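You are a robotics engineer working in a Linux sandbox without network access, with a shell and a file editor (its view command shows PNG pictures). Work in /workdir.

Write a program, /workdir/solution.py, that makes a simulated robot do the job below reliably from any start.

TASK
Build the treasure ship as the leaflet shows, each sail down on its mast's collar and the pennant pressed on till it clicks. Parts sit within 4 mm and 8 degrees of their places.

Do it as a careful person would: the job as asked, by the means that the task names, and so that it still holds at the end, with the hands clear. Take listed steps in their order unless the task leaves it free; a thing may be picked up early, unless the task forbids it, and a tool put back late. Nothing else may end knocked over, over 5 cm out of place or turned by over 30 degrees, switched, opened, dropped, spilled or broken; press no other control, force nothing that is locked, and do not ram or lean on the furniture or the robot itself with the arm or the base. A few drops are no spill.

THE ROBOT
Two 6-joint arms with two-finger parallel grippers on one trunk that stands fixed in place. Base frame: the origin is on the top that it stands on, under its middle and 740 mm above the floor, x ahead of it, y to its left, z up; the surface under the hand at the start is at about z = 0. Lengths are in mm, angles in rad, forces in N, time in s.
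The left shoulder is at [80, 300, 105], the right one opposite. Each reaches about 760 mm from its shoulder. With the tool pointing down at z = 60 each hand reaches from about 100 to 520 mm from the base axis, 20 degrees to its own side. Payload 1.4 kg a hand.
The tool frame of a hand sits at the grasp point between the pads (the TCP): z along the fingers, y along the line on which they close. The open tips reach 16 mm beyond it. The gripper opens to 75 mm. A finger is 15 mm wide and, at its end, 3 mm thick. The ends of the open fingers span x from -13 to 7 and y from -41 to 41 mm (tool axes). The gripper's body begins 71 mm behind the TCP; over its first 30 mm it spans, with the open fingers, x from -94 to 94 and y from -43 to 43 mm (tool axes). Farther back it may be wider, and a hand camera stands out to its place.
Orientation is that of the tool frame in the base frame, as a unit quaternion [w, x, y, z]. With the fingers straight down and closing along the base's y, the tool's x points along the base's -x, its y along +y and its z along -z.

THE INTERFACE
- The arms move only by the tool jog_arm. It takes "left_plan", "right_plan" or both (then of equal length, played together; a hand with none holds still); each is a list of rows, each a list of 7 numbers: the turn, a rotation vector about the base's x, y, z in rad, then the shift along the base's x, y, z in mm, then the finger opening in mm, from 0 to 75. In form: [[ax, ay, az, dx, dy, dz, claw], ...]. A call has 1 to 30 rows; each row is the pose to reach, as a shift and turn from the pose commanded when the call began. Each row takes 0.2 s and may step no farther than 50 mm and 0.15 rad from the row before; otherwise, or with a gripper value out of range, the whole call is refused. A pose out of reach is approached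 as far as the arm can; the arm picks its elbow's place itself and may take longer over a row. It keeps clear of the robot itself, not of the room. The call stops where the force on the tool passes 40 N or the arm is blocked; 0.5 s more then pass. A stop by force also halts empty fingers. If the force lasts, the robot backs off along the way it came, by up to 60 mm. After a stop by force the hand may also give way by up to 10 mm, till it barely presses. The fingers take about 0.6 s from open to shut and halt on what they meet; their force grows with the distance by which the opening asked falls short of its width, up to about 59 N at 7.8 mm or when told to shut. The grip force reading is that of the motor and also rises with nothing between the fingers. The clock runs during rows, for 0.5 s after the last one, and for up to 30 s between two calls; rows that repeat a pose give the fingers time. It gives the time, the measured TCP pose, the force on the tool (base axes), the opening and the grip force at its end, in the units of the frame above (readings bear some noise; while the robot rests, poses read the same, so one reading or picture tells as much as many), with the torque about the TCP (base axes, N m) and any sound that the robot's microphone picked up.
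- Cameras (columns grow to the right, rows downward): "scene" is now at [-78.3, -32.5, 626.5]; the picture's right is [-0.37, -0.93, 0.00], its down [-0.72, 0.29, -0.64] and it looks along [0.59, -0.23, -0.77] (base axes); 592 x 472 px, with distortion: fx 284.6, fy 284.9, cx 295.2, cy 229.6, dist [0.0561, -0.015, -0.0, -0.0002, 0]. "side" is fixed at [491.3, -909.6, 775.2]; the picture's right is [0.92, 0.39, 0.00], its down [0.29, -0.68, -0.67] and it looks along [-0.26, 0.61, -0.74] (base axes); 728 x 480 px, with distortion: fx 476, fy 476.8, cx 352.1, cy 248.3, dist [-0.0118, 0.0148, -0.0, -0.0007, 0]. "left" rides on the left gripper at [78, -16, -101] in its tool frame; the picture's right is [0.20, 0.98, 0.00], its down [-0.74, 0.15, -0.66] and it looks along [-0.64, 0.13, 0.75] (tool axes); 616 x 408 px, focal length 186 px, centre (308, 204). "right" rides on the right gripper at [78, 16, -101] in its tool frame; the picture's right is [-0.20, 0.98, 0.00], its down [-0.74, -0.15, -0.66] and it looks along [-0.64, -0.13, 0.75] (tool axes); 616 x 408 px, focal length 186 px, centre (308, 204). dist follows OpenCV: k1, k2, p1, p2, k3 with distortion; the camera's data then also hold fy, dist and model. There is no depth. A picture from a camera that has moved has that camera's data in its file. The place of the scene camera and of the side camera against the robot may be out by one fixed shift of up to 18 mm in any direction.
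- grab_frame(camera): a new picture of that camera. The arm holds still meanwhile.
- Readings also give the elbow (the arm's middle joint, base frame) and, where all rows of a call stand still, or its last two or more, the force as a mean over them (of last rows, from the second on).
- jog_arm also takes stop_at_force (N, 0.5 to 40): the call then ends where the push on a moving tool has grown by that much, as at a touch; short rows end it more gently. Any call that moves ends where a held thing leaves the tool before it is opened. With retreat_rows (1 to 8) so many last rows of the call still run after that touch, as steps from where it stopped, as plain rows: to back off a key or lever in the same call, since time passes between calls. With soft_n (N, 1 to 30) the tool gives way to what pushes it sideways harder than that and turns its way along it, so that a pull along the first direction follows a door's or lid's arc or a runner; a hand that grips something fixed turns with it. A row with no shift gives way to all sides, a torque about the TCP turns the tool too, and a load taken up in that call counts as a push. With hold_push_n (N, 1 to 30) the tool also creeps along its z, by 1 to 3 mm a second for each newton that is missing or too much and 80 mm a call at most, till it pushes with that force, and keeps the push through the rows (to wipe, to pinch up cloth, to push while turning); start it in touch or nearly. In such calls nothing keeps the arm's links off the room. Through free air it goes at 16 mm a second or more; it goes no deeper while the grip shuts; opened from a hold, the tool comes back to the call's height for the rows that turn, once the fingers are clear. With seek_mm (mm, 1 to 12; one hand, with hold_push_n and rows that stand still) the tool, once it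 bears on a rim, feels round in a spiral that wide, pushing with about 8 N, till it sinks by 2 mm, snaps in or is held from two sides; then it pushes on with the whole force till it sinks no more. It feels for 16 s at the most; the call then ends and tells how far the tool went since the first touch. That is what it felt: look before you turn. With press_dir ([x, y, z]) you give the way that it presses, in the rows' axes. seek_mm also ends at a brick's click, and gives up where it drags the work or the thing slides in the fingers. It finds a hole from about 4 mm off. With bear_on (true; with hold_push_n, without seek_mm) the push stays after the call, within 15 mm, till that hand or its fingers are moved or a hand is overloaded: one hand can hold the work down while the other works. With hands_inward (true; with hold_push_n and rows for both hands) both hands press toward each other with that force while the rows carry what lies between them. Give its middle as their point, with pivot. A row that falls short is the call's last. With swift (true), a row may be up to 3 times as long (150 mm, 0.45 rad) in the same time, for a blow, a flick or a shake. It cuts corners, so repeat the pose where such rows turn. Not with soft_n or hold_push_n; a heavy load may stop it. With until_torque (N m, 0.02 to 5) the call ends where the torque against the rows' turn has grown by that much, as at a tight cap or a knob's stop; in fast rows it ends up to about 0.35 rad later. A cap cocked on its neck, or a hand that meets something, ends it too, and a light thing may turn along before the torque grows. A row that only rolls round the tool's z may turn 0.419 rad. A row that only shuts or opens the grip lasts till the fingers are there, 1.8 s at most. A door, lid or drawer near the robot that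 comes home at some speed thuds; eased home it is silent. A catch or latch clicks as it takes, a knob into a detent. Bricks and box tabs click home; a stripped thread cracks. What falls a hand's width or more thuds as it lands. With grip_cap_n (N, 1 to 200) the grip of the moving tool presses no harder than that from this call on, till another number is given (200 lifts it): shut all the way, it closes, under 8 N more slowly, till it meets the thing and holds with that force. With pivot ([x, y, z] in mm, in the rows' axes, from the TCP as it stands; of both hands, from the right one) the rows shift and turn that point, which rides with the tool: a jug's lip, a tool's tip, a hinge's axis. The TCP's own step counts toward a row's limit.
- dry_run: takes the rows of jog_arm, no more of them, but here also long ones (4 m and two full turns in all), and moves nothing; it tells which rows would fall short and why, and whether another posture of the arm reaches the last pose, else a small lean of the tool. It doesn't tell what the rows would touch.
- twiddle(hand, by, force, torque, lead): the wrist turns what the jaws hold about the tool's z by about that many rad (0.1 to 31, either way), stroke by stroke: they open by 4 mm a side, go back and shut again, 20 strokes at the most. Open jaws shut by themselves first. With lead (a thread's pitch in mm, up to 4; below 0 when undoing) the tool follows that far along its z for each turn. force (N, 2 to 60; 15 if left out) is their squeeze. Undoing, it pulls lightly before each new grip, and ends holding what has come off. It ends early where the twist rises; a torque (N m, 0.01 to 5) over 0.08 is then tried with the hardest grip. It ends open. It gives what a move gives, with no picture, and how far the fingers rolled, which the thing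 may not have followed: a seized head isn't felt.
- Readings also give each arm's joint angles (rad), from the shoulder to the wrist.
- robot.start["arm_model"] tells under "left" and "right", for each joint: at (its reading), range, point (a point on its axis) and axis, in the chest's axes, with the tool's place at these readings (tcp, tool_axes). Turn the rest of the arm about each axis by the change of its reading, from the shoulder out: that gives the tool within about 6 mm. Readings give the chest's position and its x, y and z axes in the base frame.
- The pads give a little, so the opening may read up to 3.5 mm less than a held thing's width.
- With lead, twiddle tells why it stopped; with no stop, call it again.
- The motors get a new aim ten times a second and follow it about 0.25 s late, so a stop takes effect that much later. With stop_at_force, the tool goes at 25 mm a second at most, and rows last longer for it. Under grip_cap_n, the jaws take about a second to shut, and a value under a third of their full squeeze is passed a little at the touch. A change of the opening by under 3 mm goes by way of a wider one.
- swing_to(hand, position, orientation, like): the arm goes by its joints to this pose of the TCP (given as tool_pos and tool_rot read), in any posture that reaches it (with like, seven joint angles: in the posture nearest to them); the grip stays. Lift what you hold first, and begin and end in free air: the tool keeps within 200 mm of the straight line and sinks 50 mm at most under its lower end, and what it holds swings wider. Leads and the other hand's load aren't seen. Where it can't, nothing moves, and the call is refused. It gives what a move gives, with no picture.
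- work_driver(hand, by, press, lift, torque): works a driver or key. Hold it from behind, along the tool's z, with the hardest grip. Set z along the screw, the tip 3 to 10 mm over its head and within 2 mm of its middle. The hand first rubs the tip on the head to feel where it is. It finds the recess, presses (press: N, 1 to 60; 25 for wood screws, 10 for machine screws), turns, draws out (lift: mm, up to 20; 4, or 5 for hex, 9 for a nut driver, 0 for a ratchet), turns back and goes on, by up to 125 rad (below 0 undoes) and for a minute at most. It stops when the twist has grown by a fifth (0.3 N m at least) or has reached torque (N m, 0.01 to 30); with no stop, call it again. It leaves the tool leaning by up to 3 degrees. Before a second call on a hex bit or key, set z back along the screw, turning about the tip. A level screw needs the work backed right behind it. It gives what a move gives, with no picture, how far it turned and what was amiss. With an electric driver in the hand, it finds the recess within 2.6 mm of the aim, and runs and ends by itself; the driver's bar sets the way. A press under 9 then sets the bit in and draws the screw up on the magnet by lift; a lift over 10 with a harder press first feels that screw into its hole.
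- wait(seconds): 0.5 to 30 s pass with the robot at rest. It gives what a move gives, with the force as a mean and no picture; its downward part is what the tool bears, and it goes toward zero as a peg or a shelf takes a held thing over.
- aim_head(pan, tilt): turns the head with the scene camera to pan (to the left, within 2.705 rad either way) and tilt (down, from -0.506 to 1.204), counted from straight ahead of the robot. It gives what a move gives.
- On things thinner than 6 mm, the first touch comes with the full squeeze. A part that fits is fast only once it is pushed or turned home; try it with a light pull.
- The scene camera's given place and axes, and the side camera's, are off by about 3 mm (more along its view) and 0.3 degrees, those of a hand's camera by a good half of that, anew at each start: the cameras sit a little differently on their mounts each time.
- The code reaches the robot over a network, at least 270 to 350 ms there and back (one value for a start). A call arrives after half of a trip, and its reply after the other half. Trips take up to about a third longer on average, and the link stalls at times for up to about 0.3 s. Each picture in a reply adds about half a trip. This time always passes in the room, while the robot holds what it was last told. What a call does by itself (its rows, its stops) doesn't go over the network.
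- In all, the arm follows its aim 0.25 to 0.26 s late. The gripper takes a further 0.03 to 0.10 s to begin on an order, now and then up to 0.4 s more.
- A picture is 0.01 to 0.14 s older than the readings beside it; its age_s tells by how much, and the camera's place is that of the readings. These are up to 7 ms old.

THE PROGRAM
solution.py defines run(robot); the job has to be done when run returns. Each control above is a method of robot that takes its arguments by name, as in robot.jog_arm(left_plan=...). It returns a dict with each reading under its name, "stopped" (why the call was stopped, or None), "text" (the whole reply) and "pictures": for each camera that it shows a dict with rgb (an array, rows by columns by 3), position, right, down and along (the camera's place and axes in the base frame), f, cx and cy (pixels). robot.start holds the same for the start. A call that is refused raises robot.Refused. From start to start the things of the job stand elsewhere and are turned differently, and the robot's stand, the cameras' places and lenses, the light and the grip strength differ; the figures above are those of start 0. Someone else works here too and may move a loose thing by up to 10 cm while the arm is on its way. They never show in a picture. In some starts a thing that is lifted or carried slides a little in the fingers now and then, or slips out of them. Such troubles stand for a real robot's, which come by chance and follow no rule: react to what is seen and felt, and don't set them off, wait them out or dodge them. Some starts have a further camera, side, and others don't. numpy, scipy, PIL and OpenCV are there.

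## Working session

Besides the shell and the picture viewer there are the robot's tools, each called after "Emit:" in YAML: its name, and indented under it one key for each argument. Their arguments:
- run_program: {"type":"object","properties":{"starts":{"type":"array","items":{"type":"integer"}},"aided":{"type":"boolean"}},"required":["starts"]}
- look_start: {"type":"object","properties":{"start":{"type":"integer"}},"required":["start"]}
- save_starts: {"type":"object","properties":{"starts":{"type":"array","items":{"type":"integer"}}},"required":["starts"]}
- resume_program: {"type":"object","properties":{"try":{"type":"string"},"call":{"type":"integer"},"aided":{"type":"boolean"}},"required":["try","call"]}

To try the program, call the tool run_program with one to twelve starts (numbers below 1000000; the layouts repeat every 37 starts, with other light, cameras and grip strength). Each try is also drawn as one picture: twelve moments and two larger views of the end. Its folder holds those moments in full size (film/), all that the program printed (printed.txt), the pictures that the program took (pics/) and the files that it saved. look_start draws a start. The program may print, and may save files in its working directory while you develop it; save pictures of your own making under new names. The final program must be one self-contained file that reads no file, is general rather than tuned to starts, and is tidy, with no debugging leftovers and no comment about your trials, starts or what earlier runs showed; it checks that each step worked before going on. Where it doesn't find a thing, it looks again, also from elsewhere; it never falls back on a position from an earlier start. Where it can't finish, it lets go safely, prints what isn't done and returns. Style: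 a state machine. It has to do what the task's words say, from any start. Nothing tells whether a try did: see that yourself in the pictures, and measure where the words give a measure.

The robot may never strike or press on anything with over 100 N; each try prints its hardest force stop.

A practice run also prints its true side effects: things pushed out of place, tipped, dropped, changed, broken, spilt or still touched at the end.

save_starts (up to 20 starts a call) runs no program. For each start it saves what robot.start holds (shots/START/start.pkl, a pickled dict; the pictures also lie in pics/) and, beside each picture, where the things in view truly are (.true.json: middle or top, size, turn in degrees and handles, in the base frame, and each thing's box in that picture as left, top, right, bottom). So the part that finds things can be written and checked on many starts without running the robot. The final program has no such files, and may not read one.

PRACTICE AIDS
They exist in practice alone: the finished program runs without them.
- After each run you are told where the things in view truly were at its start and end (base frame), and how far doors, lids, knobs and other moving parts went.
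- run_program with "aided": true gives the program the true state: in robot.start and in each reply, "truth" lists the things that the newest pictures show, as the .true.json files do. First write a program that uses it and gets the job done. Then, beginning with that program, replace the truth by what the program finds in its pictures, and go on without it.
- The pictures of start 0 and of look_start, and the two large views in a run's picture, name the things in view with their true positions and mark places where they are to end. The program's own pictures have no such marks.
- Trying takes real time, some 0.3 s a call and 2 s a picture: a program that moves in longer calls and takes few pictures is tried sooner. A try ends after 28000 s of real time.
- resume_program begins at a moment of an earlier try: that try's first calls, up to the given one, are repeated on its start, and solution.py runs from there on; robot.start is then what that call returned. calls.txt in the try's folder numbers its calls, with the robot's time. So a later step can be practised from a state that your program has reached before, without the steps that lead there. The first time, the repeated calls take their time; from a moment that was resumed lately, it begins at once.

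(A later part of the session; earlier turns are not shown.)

```bash
cd /workdir; wc -l src/*.py; cat src/10_geometry.py src/20_arm.py src/40_shapes.py src/42_space.py
```

```text
    96 src/10_geometry.py
   123 src/20_arm.py
   158 src/40_shapes.py
   104 src/42_space.py
   184 src/45_parts.py
   206 src/50_sight.py
    93 src/52_spotting.py
   155 src/55_belief.py
    76 src/60_grasps.py
   366 src/70_rig.py
   268 src/75_survey.py
   198 src/80_plans.py
   196 src/85_handling.py
   225 src/90_job.py
  2448 total
import contextlib
import copy
import functools
import itertools
import math
from collections import Counter, namedtuple

import cv2
import numpy as np
from scipy.spatial import ConvexHull
from scipy.spatial.transform import Rotation

# --------------------------------------------------------------------------
# Geometry. Poses are 4 x 4 matrices in mm; most helpers also take stacks.
# --------------------------------------------------------------------------

DEG = math.pi / 180
X, Y, Z = np.eye(3)


def shift(*offset):
    offset = np.asarray(offset[0] if len(offset) == 1 else offset, float)
    pose = np.tile(np.eye(4), offset.shape[:-1] + (1, 1))
    pose[..., :3, 3] = offset
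    return pose


def turn(axis, angle):
    """A rotation about the coordinate axis with this index."""
    angle = np.asarray(angle, float)
    pose = np.tile(np.eye(4), angle.shape + (1, 1))
    i, j = (axis + 1) % 3, (axis + 2) % 3
    pose[..., i, i] = pose[..., j, j] = np.cos(angle)
    pose[..., j, i] = np.sin(angle)
    pose[..., i, j] = -pose[..., j, i]
    return pose


def make_pose(position, rotation):
    pose = shift(position)
    pose[..., :3, :3] = rotation
    return pose


def inverse(pose):
    back = np.swapaxes(pose[..., :3, :3], -1, -2)
    return make_pose(-(back @ pose[..., :3, 3:])[..., 0], back)


def apply(pose, points):
    points = np.asarray(points, float)
    if points.ndim == 1:
        return pose[..., :3, :3] @ points + pose[..., :3, 3]
    return points @ np.swapaxes(pose[..., :3, :3], -1, -2) + pose[..., None, :3, 3]


def rotation(vector):
    return cv2.Rodrigues(np.asarray(vector, float))[0]


def rotation_vector(matrix):
    return Rotation.from_matrix(matrix[..., :3, :3]).as_rotvec()


def nudged(pose, step):
    """The pose shifted by step[:3] and turned about its origin by step[3:], in base axes."""
    return make_pose(pose[:3, 3] + step[:3], rotation(step[3:]) @ pose[:3, :3])


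def difference(pose, origin):
    """The step that takes origin to pose."""
    return np.r_[pose[:3, 3] - origin[:3, 3], rotation_vector(pose[:3, :3] @ origin[:3, :3].T)]


def norm(vector):
    return np.linalg.norm(vector, axis=-1)


def unit(vector):
    return vector / np.maximum(norm(vector), 1e-9)[..., None]


def wrap(angle):
    return (angle + math.pi) % (2 * math.pi) - math.pi


def heading(pose):
    return np.arctan2(pose[..., 1, 0], pose[..., 0, 0])


def lean(pose):
    return np.arccos(np.clip(pose[..., 2, 2], -1, 1))


def cross_matrix(vector):
    return np.cross(np.eye(3), np.asarray(vector)[..., None, :])
# --------------------------------------------------------------------------
# The arm: kinematics and shape. Joint angles are counted as on the right arm.
# --------------------------------------------------------------------------

SIDES = {"left": 1, "right": -1}
JOINT_LOW = np.array([-2.58, -1.535, 0.55, -1.535, -1.535, -2.059])
JOINT_HIGH = np.array([2.58, 2.059, 3.05, 1.535, 1.535, 2.059])
JOINT_AXES = ((2, 1), (1, 1), (1, 1), (1, 1), (2, -1), (0, 1))
SHOULDER, UPPER_ARM, FOREARM, WRIST = (20, 0, 105), 264.0, (245, 0, 60), 74.0
STRETCHED = math.atan2(FOREARM[2], FOREARM[0])
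TOOL = shift(166.1, 0, -44.0) @ turn(1, math.pi / 2)
LINKS = (shift(*SHOULDER), shift(0, 0, UPPER_ARM) @ turn(1, -math.pi / 2), shift(*FOREARM),
         shift(WRIST, 0, 0), np.eye(4), TOOL)
WIDE_OPEN = 75.0


def arm_base(side):
    return np.array([60.0, 300.0 * SIDES[side], 0.0])


def link_frames(side, joints):
    """The frame behind each joint, and last the tool's."""
    joints = np.asarray(joints, float)
    pose, frames = shift(arm_base(side)), []
    for i, (axis, sign) in enumerate(JOINT_AXES):
        frames.append(pose @ turn(axis, sign * joints[..., i]))
        pose = frames[-1] @ LINKS[i]
    return frames + [pose]


def forward(side, joints):
    return link_frames(side, joints)[-1]


def jacobian(side, joints):
    frames = link_frames(side, joints)
    axes = np.array([sign * frame[:3, axis] for frame, (axis, sign) in zip(frames, JOINT_AXES)])
    levers = frames[-1][:3, 3] - np.array([frame[:3, 3] for frame in frames[:6]])
    return np.vstack([np.cross(axes, levers).T, axes.T])


def solve_joints(side, pose):
    """The joint angles for tool poses; for one that is too far away, those of the stretched arm."""
    wrist = pose @ inverse(TOOL)
    offset = wrist[..., :3, 3] - arm_base(side)
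    swing = np.arctan2(offset[..., 1], offset[..., 0])
    axes = turn(2, -swing) @ wrist
    pitch = np.arctan2(-axes[..., 2, 0], axes[..., 0, 0])
    pitch = wrap(pitch - math.pi / 2) + math.pi / 2
    sway = -np.arcsin(np.clip(axes[..., 1, 0], -1, 1))
    rest = turn(2, sway) @ turn(1, -pitch) @ axes
    roll = np.arctan2(rest[..., 2, 1], rest[..., 1, 1])
    out = norm(offset[..., :2]) - SHOULDER[0] - WRIST * np.cos(pitch)
    up = offset[..., 2] - SHOULDER[2] + WRIST * np.sin(pitch)
    fore = norm(FOREARM)
    cosine = (out ** 2 + up ** 2 - UPPER_ARM ** 2 - fore ** 2) / (2 * UPPER_ARM * fore)
    bend = np.arccos(np.clip(cosine, -1, 1))
    lift = np.arctan2(out, up) - np.arctan2(fore * np.sin(bend), UPPER_ARM + fore * np.cos(bend))
    elbow = bend + STRETCHED
    return np.stack([swing, lift, elbow, pitch + math.pi / 2 - lift - elbow, sway, roll], -1)


def joint_room(joints):
    """The least room to a joint limit; below 0, one is passed."""
    return np.minimum(joints - JOINT_LOW, JOINT_HIGH - joints).min(-1)


def tool_pose(position, azimuth, pitch):
    """The tool pointing down, raised by pitch toward the azimuth."""
    return shift(position) @ turn(2, azimuth) @ turn(1, math.pi - np.asarray(pitch))


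def camera_mount(side):
    s = SIDES[side]
    along = unit(np.array([-0.6433, 0.1328 * s, 0.7540]))
    right = unit(np.cross(along, Z))
    return make_pose([77.65, -16.0 * s, -101.15], np.array([right, np.cross(along, right), along]).T)


# A finger's sections, from its root to its tip: z, the x of its slanted edge, the y of its inner and outer face.
FINGER = np.array([(-53, -66.3, 3.5, 24.2), (-11.5, -28.6, 0.8, 7.4), (15, -6, 0.1, 2.7)])
FINGER_EDGE = 6.2


def finger_section(z):
    return np.interp(z, FINGER[:, 0], FINGER[:, 1]), np.interp(z, FINGER[:, 0], FINGER[:, 3])


def finger_balls():
    """One finger as balls (x, z, radius) that touch the plane of its pad."""
    for z in (14.4, 9.5, 3, -5, -15, -27, -41, -55):
        edge, thickness = finger_section(z)
        for x in np.linspace(edge + thickness / 2, FINGER_EDGE - thickness / 2, 3 if z > 5 else 4):
            yield x, z, thickness / 2


FINGER_BALLS = np.array(list(finger_balls()) + [(-80, -57, 12)])
PALM_BALLS = np.array([(x, y, -76, 17) for x in (-80, -56, -31, -6) for y in (-30, 0, 30)]
                      + [(-44, 0, z, 32) for z in (-110, -140, -170)] + [(-82, 0, -98, 16)])


def hand_balls(side, opening):
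    """Balls (x, y, z, radius) in the tool frame that cover the gripper and its camera."""
    x, z, r = FINGER_BALLS.T
    s = SIDES[side]
    fingers = [np.c_[x, sign * (opening / 2 + r), z, r] for sign in (1, -1)]
    stalk = [(x, -s * (x + 44) * 0.14, -120, 8) for x in (0, 15, 30, 45, 60)]
    camera = [(86 + 2 * k * s, -18 * s + 10 * k, -112, 18) for k in (-1, 1)]
    return np.vstack(fingers + [PALM_BALLS, stalk, camera])


LINK_BALLS = {1: np.array([(0, 0, z, r) for z, r in ((70, 36), (125, 36), (180, 42), (230, 52), (264, 55))]),
              2: np.array([(x, 0, 60, r) for x, r in ((30, 52), (85, 36), (135, 34), (185, 34), (245, 44))]),
              3: np.array([(25, 0, 45, 38), (74, 0, 62, 40)])}


def carried(pose, balls):
    points = apply(pose, balls[:, :3])
    return np.concatenate([points, np.broadcast_to(balls[:, 3:], points.shape[:-1] + (1,))], -1)


def link_balls(frames):
    return np.concatenate([carried(frames[i], balls) for i, balls in LINK_BALLS.items()], -2)
# --------------------------------------------------------------------------
# Shapes: convex solids and painted lines, sampled along their edges.
# --------------------------------------------------------------------------

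PAINTS = {"any": (90, 90, 90), "deck": (150, 126, 85), "red": (95, 30, 25), "wood": (78, 55, 35), "brown": (56, 37, 22),
          "yellow": (140, 117, 33), "green": (38, 85, 62), "blue": (21, 41, 80), "white": (130, 128, 106),
          "canvas": (96, 85, 64), "dark": (37, 27, 20), "felt": (40, 52, 76)}
PAINT = {name: i for i, name in enumerate(PAINTS)}
OUTLINE, CREASE, BORDER, DARK_INSIDE, DARK_LINE = range(5)
Solid = namedtuple("Solid", "rings paints bevel")  # A convex stack of rings; a paint for each band and for the top.
Mark = namedtuple("Mark", "points normals kind paint")


def rectangle(length, width, x=0.0, y=0.0):
    return np.array([(1, -1), (1, 1), (-1, 1), (-1, -1)]) * (length / 2, width / 2) + (x, y)


def circle(diameter, x=0.0, y=0.0, corners=20):
    angles = np.arange(corners) * 2 * math.pi / corners
    return np.c_[np.cos(angles), np.sin(angles)] * diameter / 2 + (x, y)


def level(outline, z):
    return np.insert(np.asarray(outline, float), 2, z, axis=1)


def upright(outline, y):
    return np.insert(np.asarray(outline, float), 1, y, axis=1)


def stack(rings, paints, bevel=0.0):
    paints = [paints] * len(rings) if isinstance(paints, str) else paints
    return Solid(np.array([level(outline, z) for outline, z in rings]), paints, bevel)


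def prism(outline, low, high, paint, bevel=0.0):
    return stack([(outline, low), (outline, high)], paint, bevel)


def plate(outline, front, back, paint, bevel=0.0):
    return Solid(np.array([upright(outline, front), upright(outline, back)]), [paint] * 2, bevel)


def loop(points, normals, kind, paint):
    """A closed painted line; a dark patch lies to its left as seen against the normal."""
    normals = np.broadcast_to(normals, points.shape)
    return Mark(np.vstack([points, points[:1]]), np.vstack([normals, normals[:1]]), kind, paint)


def faces_of(solid):
    """Corners, outward normal and paint of each side, band by band, then of the bottom and of the top."""
    rings, middle = solid.rings, solid.rings.mean((0, 1))
    sides = [(np.array([low[i - 1], low[i], high[i], high[i - 1]]), paint)
             for low, high, paint in zip(rings, rings[1:], solid.paints) for i in range(len(low))]
    faces = []
    for corners, paint in sides + [(rings[0], solid.paints[0]), (rings[-1], solid.paints[-1])]:
        normal = unit(np.cross(corners, np.roll(corners, -1, 0)).sum(0))
        faces.append((corners, normal * np.sign(normal @ (corners.mean(0) - middle)), PAINT[paint]))
    return faces


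def along(a, b, pitch):
    """Points spread over a segment, its direction, and the length that each point stands for."""
    length = norm(b - a)
    count = max(1, int(length / pitch + 0.437))
    return a + (b - a) * (np.arange(count)[:, None] + 0.5) / count, unit(b - a), length / count


class Shape:
    def __init__(self, solids, marks=(), pitch=1.5):
        self.solids = solids
        self.faces = [faces_of(solid) for solid in solids]
        planes = [np.array([np.r_[n, (c @ n).max()] for c, n, _ in faces]) for faces in self.faces]
        self.planes, self.starts = np.vstack(planes), np.cumsum([0] + [len(p) for p in planes[:-1]])
        self.corners = np.vstack([solid.rings.reshape(-1, 3) for solid in solids])
        self.boxes = np.array([(solid.rings.min((0, 1)), solid.rings.max((0, 1))) for solid in solids])
        self.low, self.high = self.corners.min(0), self.corners.max(0)
        self.middle, self.radius = (self.low + self.high) / 2, norm(self.high - self.low) / 2
        rows = [row for i in range(len(solids)) for row in self.solid_edges(i, pitch)]
        for mark in marks:
            for i in range(len(mark.points) - 1):
                points, direction, length = along(mark.points[i], mark.points[i + 1], pitch)
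                normal = unit(np.broadcast_to(mark.normals, mark.points.shape)[i:i + 2].sum(0))
                rows += [(p, direction, (normal, normal), (PAINT[mark.paint],) * 2, mark.kind, 0.0, length) for p in points]
        (self.points, self.directions, self.normals, self.paints, self.kinds, self.bevels,
         self.lengths) = (np.array(column) for column in zip(*rows))
        self.importance = np.ones(len(rows))
        self.skin, self.skin_normals, self.skin_paints = self.surface()

    def inside(self, points):
        """For each point and solid, whether it lies within."""
        return np.maximum.reduceat(points @ self.planes[:, :3].T - self.planes[:, 3], self.starts, axis=1) < 0

    def distance(self, points):
        """How far points are from the shape at least."""
        by_faces = np.maximum.reduceat(points @ self.planes[:, :3].T - self.planes[:, 3], self.starts, axis=1)
        beyond = np.maximum(self.boxes[:, 0] - points[:, None], points[:, None] - self.boxes[:, 1])
        return np.where(by_faces > 0, np.maximum(by_faces, norm(np.maximum(beyond, 0))), by_faces).min(1)

    def solid_edges(self, index, pitch):
        solid, faces = self.solids[index], self.faces[index]
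        rings, (layers, count, _) = solid.rings, solid.rings.shape
        foreign = np.array([other.paints[-1] != solid.paints[0] for other in self.solids])
        edges = []
        for r, i in itertools.product(range(layers), range(count)):
            side = r * count + i
            edges.append((rings[r, i - 1], rings[r, i], (side - count if r else -2, side if r < layers - 1 else -1)))
            if r < layers - 1:
                edges.append((rings[r, i], rings[r + 1, i], (side, r * count + (i + 1) % count)))
        for a, b, pair in edges:
            points, direction, length = along(a, b, pitch)
            normals, paints = [faces[k][1] for k in pair], [faces[k][2] for k in pair]
            kind = BORDER if paints[0] != paints[1] else CREASE if normals[0] @ normals[1] < 0.72 else OUTLINE
            covers = [self.inside(points + 0.3 * unit(faces[k][0].mean(0) - points) + 0.1 * faces[k][1]) for k in pair]
            for point, *cover in zip(points, *covers):
                bare = [k for k in (0, 1) if not cover[k].any()]
                if len(bare) == 2:
                    yield point, direction, normals, paints, kind, solid.bevel, length
                elif bare and (cover[1 - bare[0]] & foreign)[:index].any():
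                    yield point, direction, [normals[bare[0]]] * 2, [paints[bare[0]]] * 2, BORDER, 0.0, length

    def surface(self, count=260):
        """Points spread over the outside, with their normals and paints."""
        triangles = [(c[[0, i, i + 1]], n, p) for faces in self.faces for c, n, p in faces for i in range(1, len(c) - 1)]
        corners, normals, paints = (np.array(column) for column in zip(*triangles))
        area = norm(np.cross(corners[:, 1] - corners[:, 0], corners[:, 2] - corners[:, 0]))
        chance = np.random.default_rng(0)
        pick = chance.choice(len(area), count, p=area / area.sum())
        points = (chance.dirichlet((1, 1, 1), count)[..., None] * corners[pick]).sum(1)
        bare = ~self.inside(points + 0.2 * normals[pick]).any(1)
        return points[bare], normals[pick][bare], paints[pick][bare]

    def hides(self, points, eye, grown):
        """Whether the shape, grown by so many mm, stands between the eye and each point."""
        normals = self.planes[:, :3]
        height = points @ normals.T - self.planes[:, 3] - grown
        climb = (eye - points) @ normals.T
        crossing = -height / np.where(np.abs(climb) < 1e-9, 1e-9, climb)
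        enter = np.maximum.reduceat(np.where(climb < -1e-9, crossing, 0.0), self.starts, axis=1)
        leave = np.minimum.reduceat(np.where(climb < -1e-9, 1.0, crossing), self.starts, axis=1)
        return (enter < leave).any(1)

    def edges_seen_from(self, eye):
        """Index, place, kind, paint and the way to that paint, for the edge points that an eye sees."""
        sight = unit(eye - self.points)
        facing = (self.normals * sight[:, None]).sum(-1)
        outline = (facing[:, 0] > 0) != (facing[:, 1] > 0)
        index = np.flatnonzero(outline | ((facing.min(1) > 0.12) & (self.kinds != OUTLINE)))
        index = index[~self.hides(self.points[index] + sight[index], eye, -0.15)]
        sight, outline, normals, direction = sight[index], outline[index], self.normals[index], self.directions[index]
        rows, front = np.arange(len(index)), facing[index].argmax(1)
        ridge, across = normals.sum(1), unit(np.cross(direction, sight))
        outward = np.where(outline[:, None], ridge, normals[rows, 1 - front] - normals[rows, front])
        across *= np.where((across * outward).sum(1) < -1e-9, -1, 1)[:, None]
        core = self.points[index] - self.bevels[index, None] * ridge / (1.001 + normals.prod(1).sum(1))[:, None]
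        points = core + self.bevels[index, None] * np.where(outline[:, None], across, unit(ridge))
        kinds = np.where(outline, OUTLINE, self.kinds[index])
        return index, points, kinds, self.paints[index, front], np.where((kinds == DARK_INSIDE)[:, None], across, -across)
# --------------------------------------------------------------------------
# Free space and paths through it.
# --------------------------------------------------------------------------

HEAD_BALLS = np.array([(8, 0, 0, 56)] + [(10 - 0.22 * z, 0, z, 30) for z in range(50, 560, 45)] + [(-110, 0, 610, 70)])
FOOT_BALLS = np.array([(0, 0, 15, 40), (0, 0, 55, 44), (6, 12, 105, 50)])
SHOULDER_BALL = np.array([SHOULDER + (48,)], float)
FIXED_BALLS = np.vstack([HEAD_BALLS] + [carried(shift(arm_base(side)), FOOT_BALLS * (1, s, 1, 1)) for side, s in SIDES.items()])
JOINT_WEIGHTS = np.array([400.0, 400, 350, 240, 170, 110])
NO_BALLS = np.zeros((0, 4))


def block(length, width, height, pose):
    """A plain obstacle."""
    return Shape([prism(rectangle(length, width), 0, height, "any")], pitch=1000), pose


def ball_gaps(balls, others):
    """For each ball, its gap to the nearest of the others."""
    a, b = balls[..., :3], others[..., :3]
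    squared = (a * a).sum(-1)[..., None] + (b * b).sum(-1)[..., None, :] - 2 * a @ np.swapaxes(b, -1, -2)
    return (np.sqrt(np.maximum(squared, 0)) - others[..., None, :, 3]).min(-1) - balls[..., 3]


def shape_gaps(balls, obstacles):
    """For each ball, its gap to the table and to obstacles, each a shape and its pose; 45 mm at most."""
    centres, radii = balls[..., :3].reshape(-1, 3), balls[..., 3].ravel()
    gaps = np.minimum(centres[:, 2] - radii, 45.0)
    for shape, pose in obstacles:
        corners, near = apply(pose, shape.corners), np.arange(len(gaps))
        for axis in (2, 1, 0):
            place, reach = centres[near, axis], radii[near] + gaps[near]
            near = near[(place - reach < corners[:, axis].max()) & (place + reach > corners[:, axis].min())]
        if len(near):
            gaps[near] = np.minimum(gaps[near], shape.distance(apply(inverse(pose), centres[near])) - radii[near])
    return gaps.reshape(balls.shape[:-1])


class Space:
    """What one arm, with its gripper and what that holds, has to keep clear of."""

    def __init__(self, arm, hand, obstacles, other_arm=NO_BALLS):
        self.arm, self.side, self.hand, self.obstacles = arm, arm.side, hand, obstacles
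        self.others = np.vstack([FIXED_BALLS, other_arm])
        own_foot = norm(self.others[:, :2] - arm_base(arm.side)[:2]) < 25
        self.beyond_foot = self.others[~own_foot]

    def gaps_to_robot(self, joints):
        """The gap of each ball of the hand, then of the links, to the rest of the robot; and these balls."""
        frames = link_frames(self.side, joints)
        hand, links = carried(frames[-1], self.hand), link_balls(frames) + (0, 0, 0, 5)
        upper_arm = np.concatenate([carried(frames[0], SHOULDER_BALL), carried(frames[1], LINK_BALLS[1])], -2)
        of_hand = np.minimum(ball_gaps(hand, self.others) - 5, ball_gaps(hand, upper_arm))
        return np.concatenate([of_hand, ball_gaps(links, self.beyond_foot)], -1), np.concatenate([hand, links], -2)

    def gaps(self, joints):
        gaps, balls = self.gaps_to_robot(joints)
        return np.minimum(gaps, shape_gaps(balls, self.obstacles))

    def gap(self, joints):
        return self.gaps(joints).min(-1)

    def path(self, start, goal, margin, chance):
        """Joint waypoints from start to goal, or None. The margin tapers toward tight ends."""
        ends = np.array([start, goal])
        end_gaps, end_places = self.gap(ends), forward(self.side, ends)[:, :3, 3]

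        def free(a, b):
            line = np.linspace(a, b, int(norm((b - a) * JOINT_WEIGHTS) / 16) + 2)
            for joints in (line[::5], line):
                away = norm(forward(self.side, joints)[:, None, :3, 3] - end_places)
                if (self.gap(joints) < np.minimum(margin, (end_gaps - 3 + 0.15 * away).min(1))).any():
                    return False
            return True

        if free(start, goal):
            return [start, goal]
        trees = ([[start]], [[goal]])
        for attempt in range(250):
            via = self.stopover(start, goal, chance, min(1.0, (attempt + 3) / 40))
            if via is None:
                continue
            joined = []
            for tree in trees:
                for branch in sorted(tree, key=lambda b: norm((b[-1] - via) * JOINT_WEIGHTS))[:2]:
                    if free(branch[-1], via):
                        tree.append(branch + [via])
                        joined.append(branch)
                        break
            if len(joined) == 2:
                rest, route = joined[0][1:] + [via] + joined[1][::-1], [start]
                while rest:
                    far = next((i for i in range(len(rest) - 1, 0, -1) if free(route[-1], rest[i])), 0)
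                    route, rest = route + [rest[far]], rest[far + 1:]
                return route
        return None

    def stopover(self, start, goal, chance, spread):
        """A free posture between two others and above them."""
        between = start + np.clip(chance.uniform(-0.4, 1.4), 0, 1) * (goal - start)
        raised = np.r_[between[0], -0.6, 1.6, 1.0, 0, between[5]]
        via = between + chance.uniform(0, spread) * (raised - between) + chance.normal(0, 0.25 * spread, 6)
        via = np.clip(via, JOINT_LOW + 0.1, JOINT_HIGH - 0.1)
        return via if self.arm.solve(forward(self.side, via))[1] > 0.05 and self.gap(via) > 15 else None
```

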